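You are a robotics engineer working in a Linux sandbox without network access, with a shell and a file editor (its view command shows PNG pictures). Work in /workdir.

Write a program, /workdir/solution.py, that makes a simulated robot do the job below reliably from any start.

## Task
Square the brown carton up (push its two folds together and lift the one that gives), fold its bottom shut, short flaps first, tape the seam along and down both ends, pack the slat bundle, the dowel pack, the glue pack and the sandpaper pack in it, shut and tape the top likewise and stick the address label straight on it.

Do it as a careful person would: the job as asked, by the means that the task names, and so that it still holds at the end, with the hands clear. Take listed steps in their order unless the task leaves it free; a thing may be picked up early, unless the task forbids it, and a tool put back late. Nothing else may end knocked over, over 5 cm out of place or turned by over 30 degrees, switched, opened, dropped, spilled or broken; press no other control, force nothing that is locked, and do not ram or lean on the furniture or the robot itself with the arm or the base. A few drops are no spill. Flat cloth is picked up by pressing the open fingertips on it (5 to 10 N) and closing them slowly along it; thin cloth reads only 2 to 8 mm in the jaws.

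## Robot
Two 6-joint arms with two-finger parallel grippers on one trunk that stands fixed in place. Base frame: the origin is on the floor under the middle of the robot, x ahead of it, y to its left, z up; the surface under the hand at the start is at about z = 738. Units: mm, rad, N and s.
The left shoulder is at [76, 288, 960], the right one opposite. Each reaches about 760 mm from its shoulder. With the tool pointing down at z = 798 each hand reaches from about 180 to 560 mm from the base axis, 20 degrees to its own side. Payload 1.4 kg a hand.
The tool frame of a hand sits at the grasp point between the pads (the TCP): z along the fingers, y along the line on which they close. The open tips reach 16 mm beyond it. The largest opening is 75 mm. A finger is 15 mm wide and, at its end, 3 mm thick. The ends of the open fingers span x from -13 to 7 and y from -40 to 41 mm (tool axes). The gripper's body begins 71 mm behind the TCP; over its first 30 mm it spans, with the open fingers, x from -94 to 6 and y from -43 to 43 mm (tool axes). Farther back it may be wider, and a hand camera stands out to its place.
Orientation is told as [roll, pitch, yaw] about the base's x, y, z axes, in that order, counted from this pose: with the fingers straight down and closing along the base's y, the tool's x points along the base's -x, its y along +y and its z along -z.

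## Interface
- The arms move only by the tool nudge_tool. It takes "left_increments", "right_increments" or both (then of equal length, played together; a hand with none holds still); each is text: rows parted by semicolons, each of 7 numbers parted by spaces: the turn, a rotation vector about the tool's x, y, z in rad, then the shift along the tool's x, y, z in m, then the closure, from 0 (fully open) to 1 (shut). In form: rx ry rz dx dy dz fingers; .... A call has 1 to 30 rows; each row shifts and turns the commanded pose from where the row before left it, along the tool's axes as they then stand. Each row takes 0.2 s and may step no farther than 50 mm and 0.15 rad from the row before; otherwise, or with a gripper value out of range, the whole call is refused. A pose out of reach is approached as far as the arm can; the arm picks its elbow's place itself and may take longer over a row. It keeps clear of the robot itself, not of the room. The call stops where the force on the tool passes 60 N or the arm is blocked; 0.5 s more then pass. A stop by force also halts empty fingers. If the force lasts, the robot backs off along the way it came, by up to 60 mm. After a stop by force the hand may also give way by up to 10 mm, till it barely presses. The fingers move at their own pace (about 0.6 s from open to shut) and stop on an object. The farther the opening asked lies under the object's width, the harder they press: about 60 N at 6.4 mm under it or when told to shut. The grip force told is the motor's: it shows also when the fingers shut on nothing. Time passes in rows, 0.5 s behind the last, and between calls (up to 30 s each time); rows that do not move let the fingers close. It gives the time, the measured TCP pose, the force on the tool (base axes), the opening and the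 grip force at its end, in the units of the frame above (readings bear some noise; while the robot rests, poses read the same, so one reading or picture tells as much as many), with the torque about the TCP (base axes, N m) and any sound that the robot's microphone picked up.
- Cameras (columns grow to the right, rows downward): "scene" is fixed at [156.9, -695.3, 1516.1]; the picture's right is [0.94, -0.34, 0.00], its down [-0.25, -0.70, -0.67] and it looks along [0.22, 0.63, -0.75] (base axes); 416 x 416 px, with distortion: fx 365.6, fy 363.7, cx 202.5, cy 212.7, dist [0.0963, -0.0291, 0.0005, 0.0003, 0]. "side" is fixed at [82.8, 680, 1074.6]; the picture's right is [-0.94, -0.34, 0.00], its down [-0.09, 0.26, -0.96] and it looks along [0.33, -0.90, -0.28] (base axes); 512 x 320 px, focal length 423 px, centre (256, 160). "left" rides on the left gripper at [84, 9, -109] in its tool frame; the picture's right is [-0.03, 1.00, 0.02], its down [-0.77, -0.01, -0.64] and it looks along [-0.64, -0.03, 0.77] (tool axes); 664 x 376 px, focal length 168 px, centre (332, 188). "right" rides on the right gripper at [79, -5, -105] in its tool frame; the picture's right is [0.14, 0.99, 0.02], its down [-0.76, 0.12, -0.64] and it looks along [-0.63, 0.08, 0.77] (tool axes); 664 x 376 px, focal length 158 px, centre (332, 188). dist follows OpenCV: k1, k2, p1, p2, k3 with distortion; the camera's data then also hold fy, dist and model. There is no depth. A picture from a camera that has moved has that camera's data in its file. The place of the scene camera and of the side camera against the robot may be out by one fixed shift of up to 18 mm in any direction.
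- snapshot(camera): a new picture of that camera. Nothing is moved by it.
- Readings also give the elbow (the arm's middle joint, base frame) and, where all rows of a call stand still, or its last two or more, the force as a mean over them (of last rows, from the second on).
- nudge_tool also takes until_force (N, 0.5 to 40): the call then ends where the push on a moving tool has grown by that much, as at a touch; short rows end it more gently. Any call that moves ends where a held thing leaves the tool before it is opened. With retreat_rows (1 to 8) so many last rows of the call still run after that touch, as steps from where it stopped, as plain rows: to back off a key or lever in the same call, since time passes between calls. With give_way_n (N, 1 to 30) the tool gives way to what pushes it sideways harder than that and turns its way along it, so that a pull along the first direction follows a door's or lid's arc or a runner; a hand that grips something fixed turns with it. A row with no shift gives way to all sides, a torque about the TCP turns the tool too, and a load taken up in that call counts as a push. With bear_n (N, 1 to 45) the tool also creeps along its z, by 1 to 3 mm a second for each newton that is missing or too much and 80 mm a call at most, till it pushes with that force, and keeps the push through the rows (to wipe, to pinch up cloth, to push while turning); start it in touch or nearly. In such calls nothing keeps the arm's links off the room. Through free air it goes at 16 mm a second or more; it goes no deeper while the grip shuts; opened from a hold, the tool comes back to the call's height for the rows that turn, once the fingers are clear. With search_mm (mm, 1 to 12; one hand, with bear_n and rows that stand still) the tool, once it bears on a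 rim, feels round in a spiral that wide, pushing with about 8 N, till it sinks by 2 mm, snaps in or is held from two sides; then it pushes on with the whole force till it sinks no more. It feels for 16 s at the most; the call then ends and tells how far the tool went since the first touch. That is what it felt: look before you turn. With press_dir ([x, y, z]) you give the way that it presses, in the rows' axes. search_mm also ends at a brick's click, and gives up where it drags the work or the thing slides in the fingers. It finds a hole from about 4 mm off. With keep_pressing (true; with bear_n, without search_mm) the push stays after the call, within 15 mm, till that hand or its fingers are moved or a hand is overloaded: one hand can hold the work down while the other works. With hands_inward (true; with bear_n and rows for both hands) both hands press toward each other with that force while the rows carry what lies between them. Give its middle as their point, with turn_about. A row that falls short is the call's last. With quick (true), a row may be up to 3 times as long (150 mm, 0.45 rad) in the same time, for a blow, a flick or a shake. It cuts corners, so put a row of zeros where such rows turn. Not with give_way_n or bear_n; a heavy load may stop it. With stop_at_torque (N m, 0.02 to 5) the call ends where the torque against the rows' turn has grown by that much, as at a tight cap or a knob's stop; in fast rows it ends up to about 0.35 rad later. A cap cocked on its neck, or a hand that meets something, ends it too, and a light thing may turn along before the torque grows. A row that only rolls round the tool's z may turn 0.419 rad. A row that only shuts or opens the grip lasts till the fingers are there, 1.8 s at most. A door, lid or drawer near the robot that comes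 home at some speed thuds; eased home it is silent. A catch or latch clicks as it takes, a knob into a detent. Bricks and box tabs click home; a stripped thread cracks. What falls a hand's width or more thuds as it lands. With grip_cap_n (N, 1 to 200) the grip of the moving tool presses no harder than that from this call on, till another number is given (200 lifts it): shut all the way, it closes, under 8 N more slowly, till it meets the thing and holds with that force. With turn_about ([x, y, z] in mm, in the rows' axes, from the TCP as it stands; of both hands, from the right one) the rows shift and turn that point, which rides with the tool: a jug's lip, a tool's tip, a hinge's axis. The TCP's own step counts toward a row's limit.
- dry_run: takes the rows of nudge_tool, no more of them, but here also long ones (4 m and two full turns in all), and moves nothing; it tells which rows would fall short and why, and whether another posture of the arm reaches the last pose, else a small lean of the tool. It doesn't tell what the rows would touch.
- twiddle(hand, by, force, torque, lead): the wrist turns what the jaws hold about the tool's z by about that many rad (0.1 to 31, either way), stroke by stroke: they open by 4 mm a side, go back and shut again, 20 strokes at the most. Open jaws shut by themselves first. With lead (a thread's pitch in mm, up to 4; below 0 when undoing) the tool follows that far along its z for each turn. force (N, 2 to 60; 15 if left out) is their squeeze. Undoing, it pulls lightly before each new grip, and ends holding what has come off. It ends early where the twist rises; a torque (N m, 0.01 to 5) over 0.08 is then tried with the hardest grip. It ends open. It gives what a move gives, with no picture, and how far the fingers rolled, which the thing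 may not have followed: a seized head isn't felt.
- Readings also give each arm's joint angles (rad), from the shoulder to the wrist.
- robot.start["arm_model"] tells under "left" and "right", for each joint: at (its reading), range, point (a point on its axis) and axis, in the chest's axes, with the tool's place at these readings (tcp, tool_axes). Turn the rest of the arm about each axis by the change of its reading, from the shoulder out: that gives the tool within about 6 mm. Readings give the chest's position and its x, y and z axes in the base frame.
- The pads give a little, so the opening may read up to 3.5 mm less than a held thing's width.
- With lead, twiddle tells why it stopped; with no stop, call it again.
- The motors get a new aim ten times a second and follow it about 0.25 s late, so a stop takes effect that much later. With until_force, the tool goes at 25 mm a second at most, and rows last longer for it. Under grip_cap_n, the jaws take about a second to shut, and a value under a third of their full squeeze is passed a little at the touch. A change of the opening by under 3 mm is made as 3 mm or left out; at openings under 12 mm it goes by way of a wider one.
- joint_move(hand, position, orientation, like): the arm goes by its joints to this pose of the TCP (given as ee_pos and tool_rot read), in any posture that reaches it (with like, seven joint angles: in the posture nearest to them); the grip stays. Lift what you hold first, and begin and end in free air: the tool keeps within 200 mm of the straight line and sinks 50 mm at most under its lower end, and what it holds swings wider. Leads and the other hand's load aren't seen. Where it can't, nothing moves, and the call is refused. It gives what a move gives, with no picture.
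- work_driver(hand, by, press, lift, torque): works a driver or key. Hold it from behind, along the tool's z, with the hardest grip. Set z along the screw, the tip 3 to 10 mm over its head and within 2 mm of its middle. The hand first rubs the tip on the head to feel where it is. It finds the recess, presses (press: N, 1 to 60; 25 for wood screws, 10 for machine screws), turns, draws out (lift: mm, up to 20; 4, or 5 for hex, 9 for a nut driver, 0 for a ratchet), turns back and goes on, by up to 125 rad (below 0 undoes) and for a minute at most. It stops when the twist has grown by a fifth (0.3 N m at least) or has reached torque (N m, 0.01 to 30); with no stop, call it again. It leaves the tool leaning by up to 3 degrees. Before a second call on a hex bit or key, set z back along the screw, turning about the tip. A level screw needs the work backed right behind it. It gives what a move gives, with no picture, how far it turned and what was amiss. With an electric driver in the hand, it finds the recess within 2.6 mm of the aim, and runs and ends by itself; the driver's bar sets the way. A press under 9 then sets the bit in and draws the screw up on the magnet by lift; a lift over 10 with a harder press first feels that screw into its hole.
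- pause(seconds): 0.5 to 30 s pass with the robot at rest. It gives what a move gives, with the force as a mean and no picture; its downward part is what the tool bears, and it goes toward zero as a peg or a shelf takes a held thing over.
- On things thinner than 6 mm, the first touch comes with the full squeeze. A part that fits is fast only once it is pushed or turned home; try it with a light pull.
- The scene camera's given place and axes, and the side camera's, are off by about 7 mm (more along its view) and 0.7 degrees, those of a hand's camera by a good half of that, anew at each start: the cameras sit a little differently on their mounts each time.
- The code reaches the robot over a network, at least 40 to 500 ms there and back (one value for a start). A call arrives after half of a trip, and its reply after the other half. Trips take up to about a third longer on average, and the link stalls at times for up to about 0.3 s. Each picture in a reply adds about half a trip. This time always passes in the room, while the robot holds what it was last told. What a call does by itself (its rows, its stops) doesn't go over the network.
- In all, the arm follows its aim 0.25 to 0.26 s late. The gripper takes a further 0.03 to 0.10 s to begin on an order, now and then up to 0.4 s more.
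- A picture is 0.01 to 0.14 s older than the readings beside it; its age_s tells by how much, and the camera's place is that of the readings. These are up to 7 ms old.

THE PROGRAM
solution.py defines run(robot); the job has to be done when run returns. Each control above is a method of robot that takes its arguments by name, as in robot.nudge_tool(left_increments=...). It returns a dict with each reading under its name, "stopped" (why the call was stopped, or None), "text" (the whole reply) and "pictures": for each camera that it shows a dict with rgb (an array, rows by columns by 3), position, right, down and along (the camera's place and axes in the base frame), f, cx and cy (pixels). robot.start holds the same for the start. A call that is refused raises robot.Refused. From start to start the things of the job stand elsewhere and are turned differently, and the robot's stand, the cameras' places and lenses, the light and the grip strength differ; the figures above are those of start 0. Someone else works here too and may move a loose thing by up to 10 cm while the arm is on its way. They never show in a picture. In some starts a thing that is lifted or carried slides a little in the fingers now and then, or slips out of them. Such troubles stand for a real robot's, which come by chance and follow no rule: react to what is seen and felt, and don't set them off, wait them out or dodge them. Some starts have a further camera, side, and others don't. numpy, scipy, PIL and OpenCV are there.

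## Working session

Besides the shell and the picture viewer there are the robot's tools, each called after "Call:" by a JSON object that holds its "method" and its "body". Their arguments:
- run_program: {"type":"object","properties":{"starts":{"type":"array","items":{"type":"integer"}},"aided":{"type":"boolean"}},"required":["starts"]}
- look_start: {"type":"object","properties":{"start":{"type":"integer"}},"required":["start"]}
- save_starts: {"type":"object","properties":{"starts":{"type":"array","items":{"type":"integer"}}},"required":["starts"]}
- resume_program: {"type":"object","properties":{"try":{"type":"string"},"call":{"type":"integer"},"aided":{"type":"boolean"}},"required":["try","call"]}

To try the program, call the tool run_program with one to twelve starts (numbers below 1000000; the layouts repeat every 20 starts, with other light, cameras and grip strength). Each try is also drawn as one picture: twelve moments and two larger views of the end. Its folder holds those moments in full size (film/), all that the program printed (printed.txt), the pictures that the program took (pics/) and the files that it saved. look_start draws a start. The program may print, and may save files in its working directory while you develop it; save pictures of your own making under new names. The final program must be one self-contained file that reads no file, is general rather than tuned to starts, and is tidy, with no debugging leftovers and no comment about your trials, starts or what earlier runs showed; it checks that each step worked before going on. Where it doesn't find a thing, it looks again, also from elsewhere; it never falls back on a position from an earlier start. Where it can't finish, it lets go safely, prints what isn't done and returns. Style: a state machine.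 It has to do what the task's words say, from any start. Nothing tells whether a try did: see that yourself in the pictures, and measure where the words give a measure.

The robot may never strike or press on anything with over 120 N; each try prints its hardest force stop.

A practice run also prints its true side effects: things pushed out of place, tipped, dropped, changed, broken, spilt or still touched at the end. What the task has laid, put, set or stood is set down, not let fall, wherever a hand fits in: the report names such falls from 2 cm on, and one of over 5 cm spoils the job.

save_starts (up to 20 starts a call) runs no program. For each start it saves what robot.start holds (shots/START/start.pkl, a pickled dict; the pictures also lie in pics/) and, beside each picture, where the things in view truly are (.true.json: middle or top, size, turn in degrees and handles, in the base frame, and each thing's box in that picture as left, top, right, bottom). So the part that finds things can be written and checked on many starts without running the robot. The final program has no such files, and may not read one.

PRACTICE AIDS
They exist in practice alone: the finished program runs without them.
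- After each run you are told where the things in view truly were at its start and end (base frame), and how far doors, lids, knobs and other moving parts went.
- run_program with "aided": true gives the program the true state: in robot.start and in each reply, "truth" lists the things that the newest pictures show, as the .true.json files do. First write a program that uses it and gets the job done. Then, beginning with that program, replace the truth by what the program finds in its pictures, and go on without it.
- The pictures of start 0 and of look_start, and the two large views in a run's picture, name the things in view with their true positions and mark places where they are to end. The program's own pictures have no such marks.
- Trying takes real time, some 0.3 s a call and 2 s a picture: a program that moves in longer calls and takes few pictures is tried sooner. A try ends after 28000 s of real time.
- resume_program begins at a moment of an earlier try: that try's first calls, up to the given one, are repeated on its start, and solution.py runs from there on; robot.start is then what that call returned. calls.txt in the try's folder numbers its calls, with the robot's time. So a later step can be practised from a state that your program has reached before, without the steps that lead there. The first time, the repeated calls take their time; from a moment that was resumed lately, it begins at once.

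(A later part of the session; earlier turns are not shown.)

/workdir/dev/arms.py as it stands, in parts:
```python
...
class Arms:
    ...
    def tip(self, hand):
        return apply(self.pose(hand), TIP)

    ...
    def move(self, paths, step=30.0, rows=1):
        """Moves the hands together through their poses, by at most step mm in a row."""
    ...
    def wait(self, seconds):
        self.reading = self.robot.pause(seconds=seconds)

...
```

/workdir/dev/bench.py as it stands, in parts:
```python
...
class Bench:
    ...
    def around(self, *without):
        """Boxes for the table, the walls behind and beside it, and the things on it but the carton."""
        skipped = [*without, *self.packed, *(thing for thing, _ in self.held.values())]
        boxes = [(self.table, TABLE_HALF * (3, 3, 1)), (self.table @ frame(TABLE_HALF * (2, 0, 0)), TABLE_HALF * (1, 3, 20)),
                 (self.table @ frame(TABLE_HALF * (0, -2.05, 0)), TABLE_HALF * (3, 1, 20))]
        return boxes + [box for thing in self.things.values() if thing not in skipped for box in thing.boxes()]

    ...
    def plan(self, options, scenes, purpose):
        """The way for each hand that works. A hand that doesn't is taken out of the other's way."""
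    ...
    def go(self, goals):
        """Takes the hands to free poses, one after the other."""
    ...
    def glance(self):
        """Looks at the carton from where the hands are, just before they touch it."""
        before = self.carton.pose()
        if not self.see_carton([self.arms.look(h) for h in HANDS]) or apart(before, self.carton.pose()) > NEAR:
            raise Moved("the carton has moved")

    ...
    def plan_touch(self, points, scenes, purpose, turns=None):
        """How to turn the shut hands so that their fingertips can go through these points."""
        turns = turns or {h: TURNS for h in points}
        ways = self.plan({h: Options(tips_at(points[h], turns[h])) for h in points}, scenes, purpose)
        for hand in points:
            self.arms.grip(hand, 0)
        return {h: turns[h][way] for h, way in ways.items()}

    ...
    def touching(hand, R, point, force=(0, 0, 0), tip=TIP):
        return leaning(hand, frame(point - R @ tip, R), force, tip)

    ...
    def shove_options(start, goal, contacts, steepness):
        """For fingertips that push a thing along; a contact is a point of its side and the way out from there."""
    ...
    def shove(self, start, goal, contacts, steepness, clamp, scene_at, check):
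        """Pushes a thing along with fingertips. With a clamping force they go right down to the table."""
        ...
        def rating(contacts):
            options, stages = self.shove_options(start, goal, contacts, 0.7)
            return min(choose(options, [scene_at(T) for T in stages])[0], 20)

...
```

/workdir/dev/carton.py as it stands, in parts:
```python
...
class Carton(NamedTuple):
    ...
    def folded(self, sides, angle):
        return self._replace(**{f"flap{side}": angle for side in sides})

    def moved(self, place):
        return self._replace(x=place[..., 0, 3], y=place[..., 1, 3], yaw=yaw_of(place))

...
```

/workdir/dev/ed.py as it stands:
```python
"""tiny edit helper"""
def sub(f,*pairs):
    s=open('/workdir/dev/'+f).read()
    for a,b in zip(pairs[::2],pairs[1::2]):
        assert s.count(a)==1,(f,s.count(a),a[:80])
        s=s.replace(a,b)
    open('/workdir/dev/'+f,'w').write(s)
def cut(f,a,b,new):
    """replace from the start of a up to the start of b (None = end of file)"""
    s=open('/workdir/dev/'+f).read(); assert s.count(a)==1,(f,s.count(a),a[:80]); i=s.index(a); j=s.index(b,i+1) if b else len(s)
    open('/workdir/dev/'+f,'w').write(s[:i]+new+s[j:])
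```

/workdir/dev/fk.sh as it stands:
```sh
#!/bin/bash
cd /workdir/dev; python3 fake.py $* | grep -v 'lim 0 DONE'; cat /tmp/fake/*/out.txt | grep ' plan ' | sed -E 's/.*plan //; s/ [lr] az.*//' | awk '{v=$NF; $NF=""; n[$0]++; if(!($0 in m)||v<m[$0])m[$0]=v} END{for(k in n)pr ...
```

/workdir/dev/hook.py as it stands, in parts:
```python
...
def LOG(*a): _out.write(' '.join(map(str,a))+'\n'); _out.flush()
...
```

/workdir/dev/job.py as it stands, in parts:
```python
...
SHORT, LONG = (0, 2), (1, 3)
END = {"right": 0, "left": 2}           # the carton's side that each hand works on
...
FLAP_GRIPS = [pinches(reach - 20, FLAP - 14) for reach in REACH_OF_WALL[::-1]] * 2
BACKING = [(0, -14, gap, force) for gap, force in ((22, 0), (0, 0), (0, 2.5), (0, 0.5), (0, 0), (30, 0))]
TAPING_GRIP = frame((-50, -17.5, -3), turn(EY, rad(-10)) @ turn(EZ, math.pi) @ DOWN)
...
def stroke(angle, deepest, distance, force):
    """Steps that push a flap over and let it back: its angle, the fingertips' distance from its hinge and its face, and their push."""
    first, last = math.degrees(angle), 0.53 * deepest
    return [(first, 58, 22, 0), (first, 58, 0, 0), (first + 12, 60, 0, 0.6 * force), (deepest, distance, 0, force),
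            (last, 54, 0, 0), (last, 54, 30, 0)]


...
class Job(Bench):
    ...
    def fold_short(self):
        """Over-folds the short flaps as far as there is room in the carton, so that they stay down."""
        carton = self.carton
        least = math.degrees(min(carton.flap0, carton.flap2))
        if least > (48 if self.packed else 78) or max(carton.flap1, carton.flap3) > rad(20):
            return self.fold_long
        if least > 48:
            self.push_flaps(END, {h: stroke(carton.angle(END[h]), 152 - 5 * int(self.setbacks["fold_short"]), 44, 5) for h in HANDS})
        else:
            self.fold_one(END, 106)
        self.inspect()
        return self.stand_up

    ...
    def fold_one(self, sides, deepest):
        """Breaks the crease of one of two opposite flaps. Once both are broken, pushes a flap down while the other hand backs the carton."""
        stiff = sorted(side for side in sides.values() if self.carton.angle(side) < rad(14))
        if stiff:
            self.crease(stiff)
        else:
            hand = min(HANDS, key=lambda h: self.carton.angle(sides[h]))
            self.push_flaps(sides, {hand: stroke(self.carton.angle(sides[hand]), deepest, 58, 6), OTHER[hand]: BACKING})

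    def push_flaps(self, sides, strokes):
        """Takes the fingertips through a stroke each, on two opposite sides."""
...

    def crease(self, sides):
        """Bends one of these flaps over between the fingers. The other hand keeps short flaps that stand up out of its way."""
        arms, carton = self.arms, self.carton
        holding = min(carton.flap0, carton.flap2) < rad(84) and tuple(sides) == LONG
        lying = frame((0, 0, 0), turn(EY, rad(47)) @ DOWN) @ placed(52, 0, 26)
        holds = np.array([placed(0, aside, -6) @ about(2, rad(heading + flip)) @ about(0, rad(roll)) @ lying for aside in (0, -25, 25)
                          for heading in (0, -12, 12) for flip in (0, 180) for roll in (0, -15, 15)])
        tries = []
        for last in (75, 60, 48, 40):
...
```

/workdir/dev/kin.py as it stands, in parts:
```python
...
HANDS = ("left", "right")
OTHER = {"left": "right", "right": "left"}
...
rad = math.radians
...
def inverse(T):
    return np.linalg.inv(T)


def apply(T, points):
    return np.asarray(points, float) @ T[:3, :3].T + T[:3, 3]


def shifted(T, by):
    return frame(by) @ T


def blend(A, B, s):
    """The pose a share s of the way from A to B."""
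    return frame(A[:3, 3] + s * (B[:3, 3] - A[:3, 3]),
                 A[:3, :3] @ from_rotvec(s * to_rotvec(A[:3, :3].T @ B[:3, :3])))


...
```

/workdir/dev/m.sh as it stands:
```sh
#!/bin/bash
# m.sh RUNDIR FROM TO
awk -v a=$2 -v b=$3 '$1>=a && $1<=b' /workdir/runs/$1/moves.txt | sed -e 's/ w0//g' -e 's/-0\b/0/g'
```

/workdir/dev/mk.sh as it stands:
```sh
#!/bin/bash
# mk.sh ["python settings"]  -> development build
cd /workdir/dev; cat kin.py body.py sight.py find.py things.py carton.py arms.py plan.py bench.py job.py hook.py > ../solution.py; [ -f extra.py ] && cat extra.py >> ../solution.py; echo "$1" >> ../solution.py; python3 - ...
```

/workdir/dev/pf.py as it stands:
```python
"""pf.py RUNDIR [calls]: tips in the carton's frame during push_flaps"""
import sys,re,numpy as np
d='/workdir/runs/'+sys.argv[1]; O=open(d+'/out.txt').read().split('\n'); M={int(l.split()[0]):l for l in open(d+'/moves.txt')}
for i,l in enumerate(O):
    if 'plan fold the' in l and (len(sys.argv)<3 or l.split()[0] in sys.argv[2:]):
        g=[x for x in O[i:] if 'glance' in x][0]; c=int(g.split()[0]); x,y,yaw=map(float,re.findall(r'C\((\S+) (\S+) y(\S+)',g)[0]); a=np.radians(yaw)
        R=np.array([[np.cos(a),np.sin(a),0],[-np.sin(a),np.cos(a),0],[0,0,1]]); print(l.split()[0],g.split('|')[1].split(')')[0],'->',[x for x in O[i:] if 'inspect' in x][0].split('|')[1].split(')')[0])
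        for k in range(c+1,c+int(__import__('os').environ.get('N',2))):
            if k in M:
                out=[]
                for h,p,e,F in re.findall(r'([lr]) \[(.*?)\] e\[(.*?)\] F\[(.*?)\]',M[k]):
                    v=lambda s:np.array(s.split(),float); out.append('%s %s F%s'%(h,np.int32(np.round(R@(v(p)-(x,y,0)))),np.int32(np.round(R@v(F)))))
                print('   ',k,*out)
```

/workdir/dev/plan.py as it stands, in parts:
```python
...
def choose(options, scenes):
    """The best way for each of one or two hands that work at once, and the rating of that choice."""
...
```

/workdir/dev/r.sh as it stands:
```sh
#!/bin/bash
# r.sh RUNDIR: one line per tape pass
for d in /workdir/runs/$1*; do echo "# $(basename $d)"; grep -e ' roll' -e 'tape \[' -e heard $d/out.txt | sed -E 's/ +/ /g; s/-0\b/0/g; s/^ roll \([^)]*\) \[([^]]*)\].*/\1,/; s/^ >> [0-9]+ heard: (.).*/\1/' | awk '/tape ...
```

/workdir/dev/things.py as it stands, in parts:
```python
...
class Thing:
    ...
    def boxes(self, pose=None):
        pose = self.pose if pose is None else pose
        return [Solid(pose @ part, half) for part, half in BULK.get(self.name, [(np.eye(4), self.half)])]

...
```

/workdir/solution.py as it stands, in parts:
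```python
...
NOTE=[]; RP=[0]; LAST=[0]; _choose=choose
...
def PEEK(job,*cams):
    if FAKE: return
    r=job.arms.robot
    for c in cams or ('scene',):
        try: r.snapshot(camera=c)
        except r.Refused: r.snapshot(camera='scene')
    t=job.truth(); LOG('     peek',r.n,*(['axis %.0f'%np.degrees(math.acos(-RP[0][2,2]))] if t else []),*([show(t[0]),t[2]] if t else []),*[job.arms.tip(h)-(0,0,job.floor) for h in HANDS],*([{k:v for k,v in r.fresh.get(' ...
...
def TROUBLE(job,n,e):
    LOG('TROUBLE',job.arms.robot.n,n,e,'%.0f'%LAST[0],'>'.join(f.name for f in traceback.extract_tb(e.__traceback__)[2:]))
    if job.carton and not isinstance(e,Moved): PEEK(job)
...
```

```bash
cd /workdir/dev; cat > /tmp/e.py <<'E'
import sys; sys.path.insert(0,'/workdir/dev')
from ed import *
s=open('/workdir/dev/job.py').read()
a=s.index('            hand = min(HANDS, key=lambda h: self.carton.angle(sides[h]))'); b=s.index('    def crease(self')
s=s[:a]+'''            self.push_flap(sides, min(HANDS, key=lambda h: self.carton.angle(sides[h])), deepest)

    def flap_point(self, side, step):
        return apply(self.carton.hinge(side, rad(step[0])), (5 + step[2], 0, step[1]))

    def approach_flaps(self, sides, strokes):
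        """Takes the fingertips to the start of a stroke each, on opposite sides. Gives a hand's poses from one step to another."""
        stages = [self.carton] * len(BACKING)
        for h, side in sides.items():
            stages = [stage.folded([side], max(rad(step[0]), stage.angle(side))) for stage, step in zip(stages, strokes[h])]
        turns = self.plan_touch({h: [self.flap_point(sides[h], step) for step in strokes[h]] for h in HANDS},
                                [self.around() + stage.boxes() for stage in stages], "fold the flaps")

        def poses(h, first, last, count):
            return [self.touching(h, turns[h], self.flap_point(sides[h], step), -step[3] * self.carton.hinge(sides[h], rad(step[0]))[:3, 0])
                    for step in np.linspace(first, last, count + 1)[1:]]

        self.go({h: poses(h, strokes[h][0], strokes[h][0], 1)[0] for h in HANDS})
        self.glance()
        return poses

    def push_flap(self, sides, hand, deepest):
        """Pushes a flap down, square to its face and as hard as it takes, while the other hand backs the carton."""
        arms, backer = self.arms, OTHER[hand]
        strokes = {hand: stroke(self.carton.angle(sides[hand]), deepest, 60, 0), backer: BACKING}
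        poses = self.approach_flaps(sides, strokes)
        arms.move({h: poses(h, *strokes[h][:2], 3) for h in HANDS}, step=12)
        hinge, steps = self.carton.hinge(sides[hand]), {h: strokes[h][1] for h in HANDS}
        angle, force, slid = steps[hand][0], 2.0, np.zeros(3)
        for _ in range(9):
            goal = min(angle + 17, deepest)
            before, steps = steps, {hand: (goal, 62, 0, force), backer: (*BACKING[1][:3], 0.5 + 0.8 * force * max(math.cos(rad(goal)), 0))}
            arms.move({h: shifted(np.array(poses(h, before[h], steps[h], 3)), slid * (h == hand)) for h in HANDS}, step=12)
            slid = hinge[:3, 0] * np.clip((arms.tip(backer) - self.flap_point(sides[backer], BACKING[1])) @ hinge[:3, 0], -25, 0)
            out, _, up = apply(inverse(hinge), arms.tip(hand) - slid)
            angle = math.degrees(math.atan2(-out, up)) + 4
            LOG("     push %.0f F%.1f -> %.0f r%.0f slid %.0f" % (goal, force, angle, math.hypot(out, up), np.linalg.norm(slid)))
            force = np.clip(force + 0.8 + (goal - angle) / 7, 1, 12)
            if angle > deepest - 6:
                break
        arms.wait(5)
        arms.move({h: poses(h, steps[h], strokes[h][4], 9) + poses(h, *strokes[h][4:], 2) for h in HANDS}, step=12)
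        self.carton = self.carton.folded([sides[hand]], rad(strokes[hand][-1][0]))

    def overfold(self, deepest):
        """Pushes both short flaps far into the carton at once."""
        strokes = {h: stroke(self.carton.angle(END[h]), deepest, 44, 5) for h in HANDS}
        poses = self.approach_flaps(END, strokes)
        for legs, seconds in (((0, 1, 2), 6), ((3, 4), 0.5)):
            self.arms.move({h: [T for k in legs for T in poses(h, *strokes[h][k:k + 2], (3, 3, 13, 9, 2)[k])] for h in HANDS}, step=12)
            self.arms.wait(seconds)
        self.carton = self.carton.folded(SHORT, rad(0.6 * deepest))

'''+s[b:]
open('/workdir/dev/job.py','w').write(s)
sub('job.py','''self.push_flaps(END, {h: stroke(carton.angle(END[h]), 152 - 5 * int(self.setbacks["fold_short"]), 44, 5) for h in HANDS})''','''self.overfold(152 - 5 * int(self.setbacks["fold_short"]))''')
sub('job.py','self.fold_one(END, 106)','self.fold_one(END, 102)')
sub('job.py','''BACKING = [(0, -14, gap, force) for gap, force in ((22, 0), (0, 0), (0, 2.5), (0, 0.5), (0, 0), (30, 0))]''','''BACKING = [(0, -14, gap, 0) for gap in (22, 0, 0, 0, 0, 30)]''')
sub('job.py','''Once both are broken, pushes a flap down while the other hand backs the carton."""''','''Once both are broken, pushes the higher one down."""')
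sub('bench.py','''        def rating(contacts):
            options, stages = self.shove_options(start, goal, contacts, 0.7)
            return min(choose(options, [scene_at(T) for T in stages])[0], 20)
''','''        def rating(place, contacts):
            options, stages = self.shove_options(start, place, contacts, 0.7)
            return min(choose(options, [scene_at(T) for T in stages])[0], 20)
''')
sub('bench.py','''        self.shove(start, goal, max(choices, key=rating), 0.7, 4.0 if carton.pitch else 0.0, scene_at, check)
        self.carton = self.carton.moved(goal)
''','''        tries = []
        for place in (goal, blend(start, goal, 0.6), shifted(start, (goal - start)[:3, 3] * 0.4), blend(start, goal, 0.3)):
            tries += [(rating(place, contacts), place, contacts) for contacts in choices]
            score, place, contacts = max(tries, key=lambda t: t[0])
            if score >= 12:
                break
        self.shove(start, place, contacts, 0.7, 4.0 if carton.pitch else 0.0, scene_at, check)
        self.carton = self.carton.moved(place)
''')
E
python3 /tmp/e.py; ./mk.sh ""; ./fk.sh 14 6; echo; for s in 45 47; do grep -B3 "isn't in the hand" ../runs/060_start$s/out.txt | cut -c1-120; c=$(grep "isn't in the hand" ../runs/060_start$s/out.txt | head -1 | awk '{print $2}'); ./m.sh 060_start$s $((c-3)) $c;  done
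```

```text
14 == recover call 52 t 0 cpu 3 lim 0 STOP recover
crease a flap 152/17; push it along 107/20; fold the flaps 171/9; pack the slat bundle 19/17; tape the seam 76/13; take the label 19/53; move the slat bundle 19/39; press the label 19/17; pack the glue pack 19/30; move the glue pack 15/33; turn the carton over 19/26; move the carton 43/15; move the dowel pack 16/24; move the sandpaper pack 15/34; pack the dowel pack 19/33; pack the sandpaper pack 19/36; move the tape gun 28/24; 
== pack call 474 t 1071 cpu 90
   475 plan pack the slat bundle 50 l az0 tilt15 cam[-10 -0 -3]
   478 see slat  1 True (329 475 y0) d1 err [-2 2 0] fit 0.97/0.66
TROUBLE 480 pack the slat bundle isn't in the hand 50 pick
477 l [361 473 68] e[2 -2 5] F[-1 -1 1] w71
479 l [359 475 25] e[1 0 17] F[-2 0 9] w71
480 l [360 470 25] e[2 -5 17] F[-1 0 10] w31
== clear_space call 69 t 142 cpu 27
   69 plan move the dowel pack 42 l az43 tilt15 cam[-7 -7 -3]
   72 see dowel 1 True (537 115 y42) d2 err [-2 -2 -1] fit 0.80/0.87
TROUBLE 74 clear_space the dowel pack isn't in the hand 42 shift_pack>pick
71 l [545 122 67] e[1 0 2] F[2 1 1] w72
73 l [545 122 32] e[1 1 22] F[-4 1 7] w72
74 l [545 125 32] e[1 4 22] F[-1 1 7]  File "/tmp/e.py", line 81
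    ''')
    ^
SyntaxError: unterminated triple-quoted string literal (detected at line 81)
```

```bash
cd /workdir/dev; python3 - <<'E'
s=open('/tmp/e.py').read()
s=s.replace('''backs the carton."""\'\'\',\'\'\'Once both are broken, pushes the higher one down."""\')''','''backs the carton.\'\'\',\'Once both are broken, pushes the higher one down.\')''')
open('/tmp/e.py','w').write(s)
E
python3 /tmp/e.py; ./mk.sh ""; ./fk.sh 14 6; echo; for s in 45 47; do grep -A14 "isn't in the hand" ../runs/060_start$s/out.txt | grep -e see -e TROU | cut -c1-120;  done
```

```text
crease a flap 160/17; push it along 114/14; fold the flaps 180/9; pack the slat bundle 20/17; tape the seam 80/13; take the label 20/41; move the slat bundle 19/39; press the label 20/17; pack the glue pack 20/30; move the glue pack 16/33; turn the carton over 20/26; move the carton 45/15; move the dowel pack 16/24; move the sandpaper pack 15/34; pack the dowel pack 20/33; pack the sandpaper pack 20/36; move the tape gun 30/24; 
TROUBLE 480 pack the slat bundle isn't in the hand 50 pick
   493 see slat  2 True (389 460 y-1) d64 err [-4 2 -0] fit 0.99/0.66
   496 see slat  1 True (390 461 y-1) d2 err [-3 3 0] fit 0.92/0.66
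   511 see sandp 1 True (521 359 y83) d2 err [-1 2 0] fit 0.85/0.94
TROUBLE 74 clear_space the dowel pack isn't in the hand 42 shift_pack>pick
   85 see dowel 2 True (550 160 y46) d53 err [-3 -0 -1] fit 0.76/0.87
   88 see dowel 1 True (550 158 y46) d3 err [-3 -2 -1] fit 0.80/0.87
   97 see dowel 1 True (575 225 y-30) d1 err [-0 -1 -1] fit 0.78/0.87
```

```bash
cd /workdir/dev; for s in 40 41 45 46 51; do awk -v n=$s '/^==/{s=$2} /!! true/ && !/FAILED/{print n,s,$0}' ../runs/060_start$s/out.txt; done | sed -e 's/  */ /g; s/-0\b/0/g' | cut -c1-140; cat ../runs/060_start{40,41,45,46,51}/out.txt | grep -c -e ' inspect C' -e ' glance C'; grep -h '  label' ../runs/060_start{40,45,46,51}/out.txt | cut -c1-90
```

```text
45 turn_round 738 inspect C(359 19 y-163 p0 s1|89 90 94 75) q0.65 !! true C(361 21 y-163 p0 s0|90 90 90 90) 
46 turn_round 1130 inspect C(391 -11 y109 p0 s0|90 82 89 54) q0.47 !! true C(390 -11 y110 p0 s0|90 89 90 90) 
439
   label [59 53 54 54 52]
   label (17 -8 y-3) q0.60 true (18 -8 y-3) tilt 4
   label (3 -4 y-0) q0.58 true (3 -3 y-1) tilt 3
   label (-5 7 y-3) q1.22 true (-7 6 y-2) tilt 0
   label (58 -14 y6) q0.37 true (-7 90 y-2) tilt 0
   label [55 49 53 53 50]
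   label (23 -19 y-1) q0.18 true (-276 -20 y76) tilt 0
   label [55 49 53 53 50]
   label [55 49 53 53 50]
   label (28 -22 y2) q-0.01 true (-278 -22 y76) tilt 0
   label [55 49 53 53 50]
   label (32 -22 y3) q0.05 true (-277 -23 y76) tilt 0
   label [55 49 53 53 50]
   label [55 49 53 53 50]
   label (31 -24 y-1) q0.00 true (-277 -23 y76) tilt 0
   label [55 49 53 53 50]
   label (33 -24 y1) q0.05 true (-276 -23 y76) tilt 0
   label [55 49 53 53 50]
   label (30 -23 y2) q0.00 true (-277 -21 y76) tilt 0
   label [55 49 53 53 50]
   label [55 49 53 53 50]
   label (24 -24 y2) q0.02 true (-277 -22 y76) tilt 0
   label [55 49 53 53 50]
   label [55 49 53 53 50]
   label [55 49 53 53 50]
   label [55 49 53 53 50]
   label (13 -17 y7) q0.10 true (-275 -25 y78) tilt 0
   label [55 49 53 53 50]
   label (10 -14 y8) q0.09 true (-276 -22 y77) tilt 0
   label [55 49 53 53 50]
   label [60 53 54 54 51]
   label (7 -2 y0) q0.44 true (7 -0 y-0) tilt 1
   label (60 0 y-1) q-0.03 true (-4 -84 y0) tilt 1
   label (-6 1 y-0) q1.05 true (-4 -0 y0) tilt 1
   label [59 53 54 54 53]
   label (4 -14 y-3) q0.47 true (5 -14 y-3) tilt 2
   label (-0 -0 y-0) q0.45 true (2 0 y-1) tilt 3
   label (54 18 y0) q0.16 true (-2 -84 y-5) tilt 3
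   label (-4 2 y-5) q0.97 true (-2 0 y-5) tilt 3
```

```bash
cd /workdir/dev; cat > final.sh <<'E'
#!/bin/bash
# final.sh -> clean solution.py
cd /workdir/dev; cat kin.py body.py sight.py find.py things.py carton.py arms.py plan.py bench.py job.py | grep -v -E '^\s*(LOG|PEEK|TROUBLE|NOTE\.append)\(' > ../solution.py; python3 -m py_compile ../solution.py; grep -n -E 'LOG|PEEK|NOTE|TRUE_|TROUBLE' ../solution.py; wc -l ../solution.py
E
chmod +x final.sh; ./final.sh; ./mk.sh ""; df -h /workdir | tail -1; du -sh ../runs
```

```text
2168 ../solution.py
/dev/vda        252G  5.3G   76G   7% /
3.3G	../runs
```

Call:
{"method": "run_program", "body": {"starts": [42,43,44,45,47,48,49,50,52,54,56,59], "aided": true}}

```text
start 42: the program ran to its end; ended at 1807 s after 871 calls; force stops 0; side effects: none; picture: runs/064_start42/film.png
truly, at the start (base frame, mm): brown carton middle [310.0, -5.0, 750.0], turned -101.0 degrees; slat bundle middle [300.0, 189.0, 760.0], turned 173.0 degrees; brown carton inside top [267.0, 4.0, 837.0], turned -101.0 degrees; dowel pack middle [563.0, 44.0, 764.0], turned 70.0 degrees; glue pack middle [467.0, 284.0, 765.0], turned -17.0 degrees; sandpaper pack middle [375.0, 353.0, 760.0], turned -146.0 degrees; address label middle [450.0, -384.0, 824.0], turned -101.0 degrees; brown carton back wall middle [278.0, -172.0, 760.0], turned to 178.0 degrees (shut 90.0, open 0.0); brown carton back top flap middle [370.0, -190.0, 760.0], turned to 0.0 degrees (shut 90.0, open 0.0); brown carton front top flap middle [402.0, -23.0, 750.0], turned to 0.0 degrees (shut 90.0, open 0.0); brown carton left wall middle [317.0, 29.0, 757.0], turned to 2.0 degrees (shut 90.0, open 0.0); brown carton back bottom flap middle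 [185.0, -154.0, 760.0], turned to 0.0 degrees (shut 90.0, open 0.0); brown carton left top flap middle [405.0, 12.0, 757.0], turned to 0.0 degrees (shut 90.0, open 0.0); brown carton front bottom flap middle [218.0, 13.0, 750.0], turned to 0.0 degrees (shut 90.0, open 0.0); brown carton left bottom flap middle [229.0, 47.0, 757.0], turned to 0.0 degrees (shut 90.0, open 0.0); label feeder middle [475.0, -389.0, 786.0], turned -101.0 degrees
truly, at the end (base frame, mm): brown carton middle [322.0, -52.0, 750.0], turned 98.0 degrees; slat bundle middle [377.0, 473.0, 760.0], turned 180.0 degrees; brown carton inside top [366.0, -45.0, 837.0], turned 98.0 degrees; dowel pack middle [531.0, -271.0, 764.0], turned -29.0 degrees; glue pack middle [573.0, 322.0, 765.0], turned 30.0 degrees; sandpaper pack middle [525.0, 399.0, 760.0], turned -120.0 degrees; address label middle [450.0, -384.0, 824.0], turned -101.0 degrees; brown carton left wall middle [340.0, -171.0, 837.0], turned to 89.3 degrees (shut 90.0, open 0.0); brown carton left top flap middle [251.0, -185.0, 837.0], turned to -0.8 degrees (shut 90.0, open 0.0); brown carton right top flap middle [215.0, 56.0, 837.0], turned to 0.9 degrees (shut 90.0, open 0.0); brown carton back top flap middle [229.0, -64.0, 923.0], turned to 1.5 degrees (shut 90.0, open 0.0); brown carton right wall middle [304.0, 70.0, 837.0], turned to 89.3 degrees (shut 90.0, open 0.0); brown carton back wall middle [321.0, -50.0, 924.0], turned to 90.7 degrees (shut 90.0, open 0.0); brown carton left bottom flap middle [375.0, -123.0, 837.0], turned to 96.3 degrees (shut 90.0, open 0.0); brown carton right bottom flap middle [352.0, 34.0, 837.0], turned to 95.3 degrees (shut 90.0, open 0.0); brown carton back bottom flap middle [371.0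, -42.0, 881.0], turned to 90.5 degrees (shut 90.0, open 0.0)
truly, parts that move: brown carton back wall turns from 90 (shut) to 0 (open) degrees: 178 at the start, 45 to 178 on the way, 90.7 at the end; brown carton back top flap turns from 90 (shut) to 0 (open) degrees: 0 at the start, 0 to 2.2 on the way, 1.5 at the end; brown carton front top flap turns from 90 (shut) to 0 (open) degrees: 0 at the start, -0.3 to 6.7 on the way, -0.3 at the end; brown carton left wall turns from 90 (shut) to 0 (open) degrees: 2 at the start, 2 to 135 on the way, 89.3 at the end; brown carton back bottom flap turns from 90 (shut) to 0 (open) degrees: 0 at the start, -20.6 to 90.6 on the way, 90.5 at the end; brown carton left top flap turns from 90 (shut) to 0 (open) degrees: 0 at the start, -0.8 to 1.1 on the way, -0.8 at the end; brown carton front bottom flap turns from 90 (shut) to 0 (open) degrees: 0 at the start, -8.9 to 90.6 on the way, 90.6 at the end; brown carton left bottom flap turns from 90 (shut) to 0 (open) degrees: 0 at the start, 0 to 161.2 on the way, 96.3 at the end
survey: the tape gun isn't found
survey: the tape gun isn't found
tip over: the carton has slipped out
tip over: there is no room to turn the carton over
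tip over: there is no room to turn the carton over

start 43: the program ran to its end; ended at 1111 s after 523 calls; force stops 0; side effects: none; picture: runs/064_start43/film.png
truly, at the start (base frame, mm): brown carton middle [406.0, 112.0, 752.0], turned -59.0 degrees; slat bundle middle [263.0, 341.0, 761.0], turned 94.0 degrees; brown carton inside top [368.0, 88.0, 838.0], turned -59.0 degrees; dowel pack middle [347.0, 347.0, 765.0], turned 50.0 degrees; glue pack middle [472.0, 388.0, 766.0], turned 159.0 degrees; sandpaper pack middle [640.0, 223.0, 761.0], turned -51.0 degrees; address label middle [659.0, -269.0, 825.0], turned -102.0 degrees; brown carton front bottom flap middle [326.0, 63.0, 752.0], turned to 0.0 degrees (shut 90.0, open 0.0); brown carton left bottom flap middle [311.0, 95.0, 758.0], turned to 0.0 degrees (shut 90.0, open 0.0); brown carton back bottom flap middle [415.0, -82.0, 761.0], turned to 0.0 degrees (shut 90.0, open 0.0); brown carton right bottom flap middle [436.0, -110.0, 755.0], turned to -0.0 degrees (shut 90.0, open 0.0); brown carton left wall middle [388.0, 142.0, 758.0], turned to 2.0 degrees (shut 90.0, open 0.0); brown carton back wall middle [495.0, -33.0, 761.0], turned to 178.0 degrees (shut 90.0, open 0.0); brown carton right wall middle [513.0, -64.0, 755.0], turned to 2.0 degrees (shut 90.0, open 0.0); brown carton left top flap middle [465.0, 189.0, 758.0], turned to 0.0 degrees (shut 90.0, open 0.0); brown carton front top flap middle [487.0, 161.0, 752.0], turned to 0.0 degrees (shut 90.0, open 0.0)
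truly, at the end (base frame, mm): brown carton middle [467.0, 9.0, 886.0], turned 107.0 degrees; slat bundle middle [329.0, 498.0, 761.0], turned 0.0 degrees; brown carton inside top [384.0, -16.0, 931.0], turned 107.0 degrees; dowel pack middle [304.0, 599.0, 765.0], turned 0.0 degrees; glue pack middle [502.0, 400.0, 766.0], turned -90.0 degrees; sandpaper pack middle [551.0, 222.0, 761.0], turned -90.0 degrees; address label middle [659.0, -269.0, 825.0], turned -102.0 degrees; brown carton front bottom flap middle [426.0, -3.0, 937.0], turned to 90.3 degrees (shut 90.0, open 0.0); brown carton left bottom flap middle [407.0, -88.0, 932.0], turned to 91.7 degrees (shut 90.0, open 0.0); brown carton right bottom flap middle [358.0, 62.0, 930.0], turned to 94.6 degrees (shut 90.0, open 0.0); brown carton right wall middle [347.0, 103.0, 886.0], turned to 87.8 degrees (shut 90.0, open 0.0); brown carton left wall middle [418.0, -130.0, 886.0], turned to 87.8 degrees (shut 90.0, open 0.0); brown carton front top flap middle [466.0, 9.0, 792.0], turned to 0.6 degrees (shut 90.0, open 0.0); brown carton back bottom flap middle [340.0, -23.0, 937.0], turned to 90.3 degrees (shut 90.0, open 0.0); brown carton right top flap middle [347.0, 104.0, 796.0], turned to -0.0 degrees (shut 90.0, open 0.0); brown carton back wall middle [299.0, -35.0, 886.0], turned to 92.2 degrees (shut 90.0, open 0.0)
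truly, parts that move: brown carton front bottom flap turns from 90 (shut) to 0 (open) degrees: 0 at the start, -3.4 to 90.3 on the way, 90.3 at the end; brown carton left bottom flap turns from 90 (shut) to 0 (open) degrees: 0 at the start, 0 to 153.6 on the way, 91.7 at the end; brown carton back bottom flap turns from 90 (shut) to 0 (open) degrees: 0 at the start, -17.8 to 90.4 on the way, 90.3 at the end; brown carton right bottom flap turns from 90 (shut) to 0 (open) degrees: -0 at the start, -0.7 to 157.2 on the way, 94.6 at the end; brown carton left wall turns from 90 (shut) to 0 (open) degrees: 2 at the start, 2 to 135 on the way, 87.8 at the end; brown carton back wall turns from 90 (shut) to 0 (open) degrees: 178 at the start, 45 to 178 on the way, 92.2 at the end; brown carton right wall turns from 90 (shut) to 0 (open) degrees: 2 at the start, 2 to 135 on the way, 87.8 at the end; brown carton left top flap turns from 90 (shut) to 0 (open) degrees: 0 at the start, 0 to 0.8 on the way, 0.7 at the end
survey: the tape gun isn't found
stand up: the flap isn't between the fingers
tape: the move ended early: stopped in row 7 (right hand): the held thing left the tool; the commanded pose is now the measured one
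tape: there is no room to tape the seam
tape: there is no room to tape the seam

start 44: the program ran to its end; ended at 1200 s after 603 calls; force stops 0; side effects: none; picture: runs/064_start44/film.png
truly, at the start (base frame, mm): brown carton middle [367.0, -70.0, 739.0], turned -79.0 degrees; slat bundle middle [436.0, 150.0, 749.0], turned -8.0 degrees; brown carton inside top [323.0, -79.0, 826.0], turned -79.0 degrees; dowel pack middle [448.0, 250.0, 754.0], turned 157.0 degrees; glue pack middle [655.0, 96.0, 756.0], turned -94.0 degrees; sandpaper pack middle [361.0, 300.0, 750.0], turned -104.0 degrees; address label middle [582.0, -407.0, 813.0], turned -95.0 degrees; red tape gun middle [326.0, -524.0, 767.0], turned 47.0 degrees; brown carton left wall middle [360.0, -36.0, 746.0], turned to 2.0 degrees (shut 90.0, open 0.0); brown carton left bottom flap middle [272.0, -53.0, 746.0], turned to 0.0 degrees (shut 90.0, open 0.0); brown carton left top flap middle [448.0, -18.0, 746.0], turned to 0.0 degrees (shut 90.0, open 0.0); brown carton back bottom flap middle [308.0, -255.0, 749.0], turned to 0.0 degrees (shut 90.0, open 0.0); brown carton front bottom flap middle [275.0, -89.0, 739.0], turned to 0.0 degrees (shut 90.0, open 0.0); brown carton front top flap middle [459.0, -52.0, 739.0], turned to 0.0 degrees (shut 90.0, open 0.0); brown carton back wall middle [400.0, -237.0, 749.0], turned to 178.0 degrees (shut 90.0, open 0.0); label feeder middle [608.0, -410.0, 775.0], turned -95.0 degrees
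truly, at the end (base frame, mm): brown carton middle [292.0, -52.0, 790.0], turned 116.0 degrees; slat bundle middle [334.0, -26.0, 757.0], turned -65.0 degrees; brown carton inside top [370.0, -14.0, 745.0], turned 116.0 degrees; dowel pack middle [531.0, 281.0, 754.0], turned -95.0 degrees; glue pack middle [589.0, 235.0, 756.0], turned -90.0 degrees; sandpaper pack middle [404.0, -18.0, 757.0], turned -64.0 degrees; address label middle [582.0, -407.0, 813.0], turned -95.0 degrees; brown carton front top flap middle [292.0, -51.0, 884.0], turned to 0.4 degrees (shut 90.0, open 0.0); brown carton left top flap middle [422.0, -121.0, 880.0], turned to 0.9 degrees (shut 90.0, open 0.0); brown carton left wall middle [422.0, -121.0, 790.0], turned to 88.0 degrees (shut 90.0, open 0.0); brown carton left bottom flap middle [402.0, -83.0, 743.0], turned to 90.0 degrees (shut 90.0, open 0.0); brown carton front bottom flap middle [331.0, -33.0, 740.0], turned to 90.3 degrees (shut 90.0, open 0.0); red tape gun middle [334.0, -532.0, 767.0], turned 48.0 degrees; brown carton back top flap middle [449.0, 30.0, 884.0], turned to -4.1 degrees (shut 90.0, open 0.0); brown carton back bottom flap middle [407.0, 10.0, 740.0], turned to 90.3 degrees (shut 90.0, open 0.0); brown carton right top flap middle [316.0, 99.0, 880.0], turned to -1.2 degrees (shut 90.0, open 0.0)
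truly, parts that move: brown carton left wall turns from 90 (shut) to 0 (open) degrees: 2 at the start, 2 to 135 on the way, 88 at the end; brown carton left bottom flap turns from 90 (shut) to 0 (open) degrees: 0 at the start, 0 to 157.5 on the way, 90 at the end; brown carton left top flap turns from 90 (shut) to 0 (open) degrees: 0 at the start, 0 to 1.5 on the way, 0.9 at the end; brown carton back bottom flap turns from 90 (shut) to 0 (open) degrees: 0 at the start, -22.2 to 90.3 on the way, 90.3 at the end; brown carton front bottom flap turns from 90 (shut) to 0 (open) degrees: 0 at the start, 0 to 90.4 on the way, 90.3 at the end; brown carton front top flap turns from 90 (shut) to 0 (open) degrees: 0 at the start, -1.3 to 1.7 on the way, 0.4 at the end; brown carton back wall turns from 90 (shut) to 0 (open) degrees: 178 at the start, 45 to 178 on the way, 92 at the end; brown carton back top flap turns from 90 (shut) to 0 (open) degrees: 0 at the start, -19.8 to 3.3 on the way, -4.1 at the end
clear space: the sandpaper pack has moved
clear space: the glue pack has moved
square: the right fingers have slipped off the fold
pack: the glue pack isn't in the hand
pack: the glue pack isn't found
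pack: the glue pack isn't found

start 45: the program ran to its end; ended at 1943 s after 885 calls; force stops 0; side effects: none; picture: runs/064_start45/film.png
truly, at the start (base frame, mm): brown carton middle [253.0, 16.0, 743.0], turned -90.0 degrees; slat bundle middle [331.0, 262.0, 752.0], turned -170.0 degrees; brown carton inside top [208.0, 16.0, 829.0], turned -90.0 degrees; dowel pack middle [310.0, 343.0, 756.0], turned -34.0 degrees; glue pack middle [477.0, 31.0, 757.0], turned 16.0 degrees; sandpaper pack middle [522.0, 357.0, 752.0], turned -97.0 degrees; address label middle [512.0, -216.0, 816.0], turned -84.0 degrees; brown carton back wall middle [253.0, -154.0, 752.0], turned to 178.0 degrees (shut 90.0, open 0.0); brown carton back top flap middle [347.0, -154.0, 752.0], turned to 0.0 degrees (shut 90.0, open 0.0); brown carton left wall middle [252.0, 51.0, 749.0], turned to 2.0 degrees (shut 90.0, open 0.0); brown carton front top flap middle [346.0, 16.0, 743.0], turned to 0.0 degrees (shut 90.0, open 0.0); brown carton back bottom flap middle [160.0, -154.0, 752.0], turned to 0.0 degrees (shut 90.0, open 0.0); brown carton left top flap middle [342.0, 51.0, 749.0], turned to 0.0 degrees (shut 90.0, open 0.0); brown carton front bottom flap middle [159.0, 15.0, 743.0], turned to 0.0 degrees (shut 90.0, open 0.0); brown carton left bottom flap middle [162.0, 51.0, 749.0], turned to 0.0 degrees (shut 90.0, open 0.0); label feeder middle [538.0, -213.0, 778.0], turned -84.0 degrees
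truly, at the end (base frame, mm): brown carton middle [451.0, 74.0, 793.0], turned -54.0 degrees; slat bundle middle [412.0, 45.0, 760.0], turned -56.0 degrees; brown carton inside top [381.0, 23.0, 749.0], turned -54.0 degrees; dowel pack middle [350.0, 21.0, 784.0], turned 124.0 degrees; glue pack middle [415.0, 41.0, 787.0], turned 123.0 degrees; sandpaper pack middle [350.0, 19.0, 758.0], turned -56.0 degrees; address label middle [411.0, 51.0, 846.0], turned 31.0 degrees; red tape gun middle [480.0, -409.0, 770.0], turned 58.0 degrees; label feeder middle [539.0, -212.0, 778.0], turned -84.0 degrees; brown carton left top flap middle [334.0, 86.0, 840.0], turned to 89.8 degrees (shut 90.0, open 0.0); brown carton left wall middle [309.0, 121.0, 793.0], turned to 89.9 degrees (shut 90.0, open 0.0); brown carton front top flap middle [416.0, 48.0, 844.0], turned to 90.1 degrees (shut 90.0, open 0.0); brown carton right top flap middle [427.0, -41.0, 840.0], turned to 89.8 degrees (shut 90.0, open 0.0); brown carton right wall middle [452.0, -76.0, 793.0], turned to 89.9 degrees (shut 90.0, open 0.0)
truly, parts that move: brown carton back wall turns from 90 (shut) to 0 (open) degrees: 178 at the start, 45 to 178 on the way, 90.1 at the end; brown carton back top flap turns from 90 (shut) to 0 (open) degrees: 0 at the start, -17.3 to 90.3 on the way, 90 at the end; brown carton left wall turns from 90 (shut) to 0 (open) degrees: 2 at the start, 2 to 135 on the way, 89.9 at the end; brown carton front top flap turns from 90 (shut) to 0 (open) degrees: 0 at the start, -1.2 to 90.3 on the way, 90.1 at the end; brown carton back bottom flap turns from 90 (shut) to 0 (open) degrees: 0 at the start, -14.5 to 90.4 on the way, 90 at the end; brown carton left top flap turns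 from 90 (shut) to 0 (open) degrees: 0 at the start, 0 to 114.1 on the way, 89.8 at the end; brown carton front bottom flap turns from 90 (shut) to 0 (open) degrees: 0 at the start, -2.1 to 90.5 on the way, 90 at the end; brown carton left bottom flap turns from 90 (shut) to 0 (open) degrees: 0 at the start, -1 to 159.2 on the way, 89.7 at the end
stand up: the flap isn't between the fingers
pack: the slat bundle has moved

start 47: the program ran to its end; ended at 624 s after 248 calls; force stops 0; side effects: carton front bottom is still touched; picture: runs/064_start47/film.png
truly, at the start (base frame, mm): brown carton middle [343.0, -137.0, 735.0], turned -115.0 degrees; slat bundle middle [357.0, 106.0, 745.0], turned 26.0 degrees; brown carton inside top [302.0, -119.0, 822.0], turned -115.0 degrees; dowel pack middle [539.0, 117.0, 749.0], turned 43.0 degrees; glue pack middle [610.0, -22.0, 750.0], turned 19.0 degrees; sandpaper pack middle [443.0, 288.0, 745.0], turned -82.0 degrees; address label middle [522.0, -434.0, 809.0], turned -105.0 degrees; brown carton back top flap middle [357.0, -331.0, 745.0], turned to 0.0 degrees (shut 90.0, open 0.0); brown carton back wall middle [272.0, -292.0, 745.0], turned to 178.0 degrees (shut 90.0, open 0.0); brown carton front top flap middle [428.0, -176.0, 735.0], turned to 0.0 degrees (shut 90.0, open 0.0); brown carton left top flap middle [439.0, -143.0, 742.0], turned to 0.0 degrees (shut 90.0, open 0.0); brown carton left wall middle [357.0, -105.0, 742.0], turned to 2.0 degrees (shut 90.0, open 0.0); brown carton back bottom flap middle [187.0, -252.0, 745.0], turned to 0.0 degrees (shut 90.0, open 0.0); brown carton front bottom flap middle [257.0, -98.0, 735.0], turned to 0.0 degrees (shut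 90.0, open 0.0); brown carton left bottom flap middle [276.0, -68.0, 742.0], turned to 0.0 degrees (shut 90.0, open 0.0); label feeder middle [547.0, -440.0, 771.0], turned -105.0 degrees
truly, at the end (base frame, mm): brown carton middle [260.0, 44.0, 804.0], turned -80.0 degrees; slat bundle middle [376.0, 374.0, 745.0], turned 30.0 degrees; brown carton inside top [261.0, 35.0, 901.0], turned -80.0 degrees; dowel pack middle [587.0, 239.0, 749.0], turned -48.0 degrees; glue pack middle [577.0, -204.0, 750.0], turned -60.0 degrees; sandpaper pack middle [524.0, 346.0, 745.0], turned -60.0 degrees; address label middle [522.0, -434.0, 809.0], turned -105.0 degrees; brown carton back bottom flap middle [265.0, -44.0, 983.0], turned to -4.1 degrees (shut 90.0, open 0.0); brown carton right bottom flap middle [246.0, -128.0, 899.0], turned to 0.0 degrees (shut 90.0, open 0.0); brown carton back wall middle [345.0, -25.0, 938.0], turned to 114.3 degrees (shut 90.0, open 0.0); brown carton front bottom flap middle [179.0, 25.0, 847.0], turned to 1.9 degrees (shut 90.0, open 0.0); brown carton right wall middle [324.0, -110.0, 859.0], turned to 65.7 degrees (shut 90.0, open 0.0); brown carton left bottom flap middle [203.0, 110.0, 924.0], turned to 0.1 degrees (shut 90.0, open 0.0); brown carton left top flap middle [360.0, 147.0, 844.0], turned to -0.4 degrees (shut 90.0, open 0.0); brown carton left wall middle [282.0, 129.0, 884.0], turned to 65.7 degrees (shut 90.0, open 0.0); brown carton back top flap middle [427.0, -6.0, 896.0], turned to 0.3 degrees (shut 90.0, open 0.0)
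truly, parts that move: brown carton back top flap turns from 90 (shut) to 0 (open) degrees: 0 at the start, 0 to 0.3 on the way, 0.3 at the end; brown carton back wall turns from 90 (shut) to 0 (open) degrees: 178 at the start, 45 to 178 on the way, 114.3 at the end; brown carton front top flap turns from 90 (shut) to 0 (open) degrees: 0 at the start, 0 to 2.5 on the way, 2.5 at the end; brown carton left top flap turns from 90 (shut) to 0 (open) degrees: 0 at the start, -0.4 to 1.7 on the way, -0.4 at the end; brown carton left wall turns from 90 (shut) to 0 (open) degrees: 2 at the start, 2 to 135 on the way, 65.7 at the end; brown carton back bottom flap turns from 90 (shut) to 0 (open) degrees: 0 at the start, -20.1 to 0.3 on the way, -4.1 at the end; brown carton front bottom flap turns from 90 (shut) to 0 (open) degrees: 0 at the start, 0 to 1.9 on the way, 1.9 at the end; brown carton left bottom flap turns from 90 (shut) to 0 (open) degrees: 0 at the start, 0 to 0.1 on the way, 0.1 at the end
clear space: the glue pack has moved
square: the right fingers have slipped off the fold
stand up: the carton isn't found
recover: the carton isn't found
recover: the carton isn't found
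recover: the carton isn't found

start 48: the program ran to its end; ended at 2225 s after 933 calls; force stops 0; side effects: none; picture: runs/064_start48/film.png
truly, at the start (base frame, mm): brown carton middle [393.0, -45.0, 750.0], turned -98.0 degrees; slat bundle middle [360.0, 284.0, 760.0], turned -147.0 degrees; brown carton inside top [349.0, -39.0, 836.0], turned -98.0 degrees; dowel pack middle [520.0, 319.0, 764.0], turned -152.0 degrees; glue pack middle [586.0, 112.0, 765.0], turned -1.0 degrees; sandpaper pack middle [647.0, -147.0, 760.0], turned 96.0 degrees; address label middle [556.0, -415.0, 823.0], turned -98.0 degrees; red tape gun middle [358.0, -492.0, 777.0], turned -2.0 degrees; brown carton right bottom flap middle [277.0, -236.0, 753.0], turned to -0.0 degrees (shut 90.0, open 0.0); brown carton right wall middle [366.0, -248.0, 753.0], turned to 2.0 degrees (shut 90.0, open 0.0); brown carton back bottom flap middle [278.0, -201.0, 760.0], turned to 0.0 degrees (shut 90.0, open 0.0); brown carton back wall middle [371.0, -213.0, 760.0], turned to 178.0 degrees (shut 90.0, open 0.0); label feeder middle [582.0, -418.0, 785.0], turned -98.0 degrees; brown carton back top flap middle [464.0, -226.0, 760.0], turned to 0.0 degrees (shut 90.0, open 0.0)
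truly, at the end (base frame, mm): brown carton middle [391.0, -96.0, 750.0], turned 98.0 degrees; slat bundle middle [404.0, 397.0, 760.0], turned 180.0 degrees; brown carton inside top [435.0, -90.0, 836.0], turned 98.0 degrees; dowel pack middle [527.0, 288.0, 764.0], turned -148.0 degrees; glue pack middle [429.0, 472.0, 765.0], turned 0.0 degrees; sandpaper pack middle [551.0, -235.0, 760.0], turned 97.0 degrees; address label middle [556.0, -415.0, 823.0], turned -98.0 degrees; brown carton back top flap middle [297.0, -106.0, 923.0], turned to 0.6 degrees (shut 90.0, open 0.0); brown carton left top flap middle [318.0, -227.0, 837.0], turned to 1.1 degrees (shut 90.0, open 0.0); brown carton right top flap middle [285.0, 13.0, 836.0], turned to 1.3 degrees (shut 90.0, open 0.0); brown carton right wall middle [374.0, 26.0, 837.0], turned to 88.9 degrees (shut 90.0, open 0.0); brown carton back wall middle [390.0, -93.0, 923.0], turned to 91.1 degrees (shut 90.0, open 0.0); brown carton left wall middle [407.0, -215.0, 837.0], turned to 88.9 degrees (shut 90.0, open 0.0); brown carton front top flap middle [298.0, -109.0, 751.0], turned to 1.2 degrees (shut 90.0, open 0.0); brown carton back bottom flap middle [440.0, -86.0, 880.0], turned to 90.3 degrees (shut 90.0, open 0.0); brown carton left bottom flap middle [448.0, -166.0, 836.0], turned to 90.0 degrees (shut 90.0, open 0.0)
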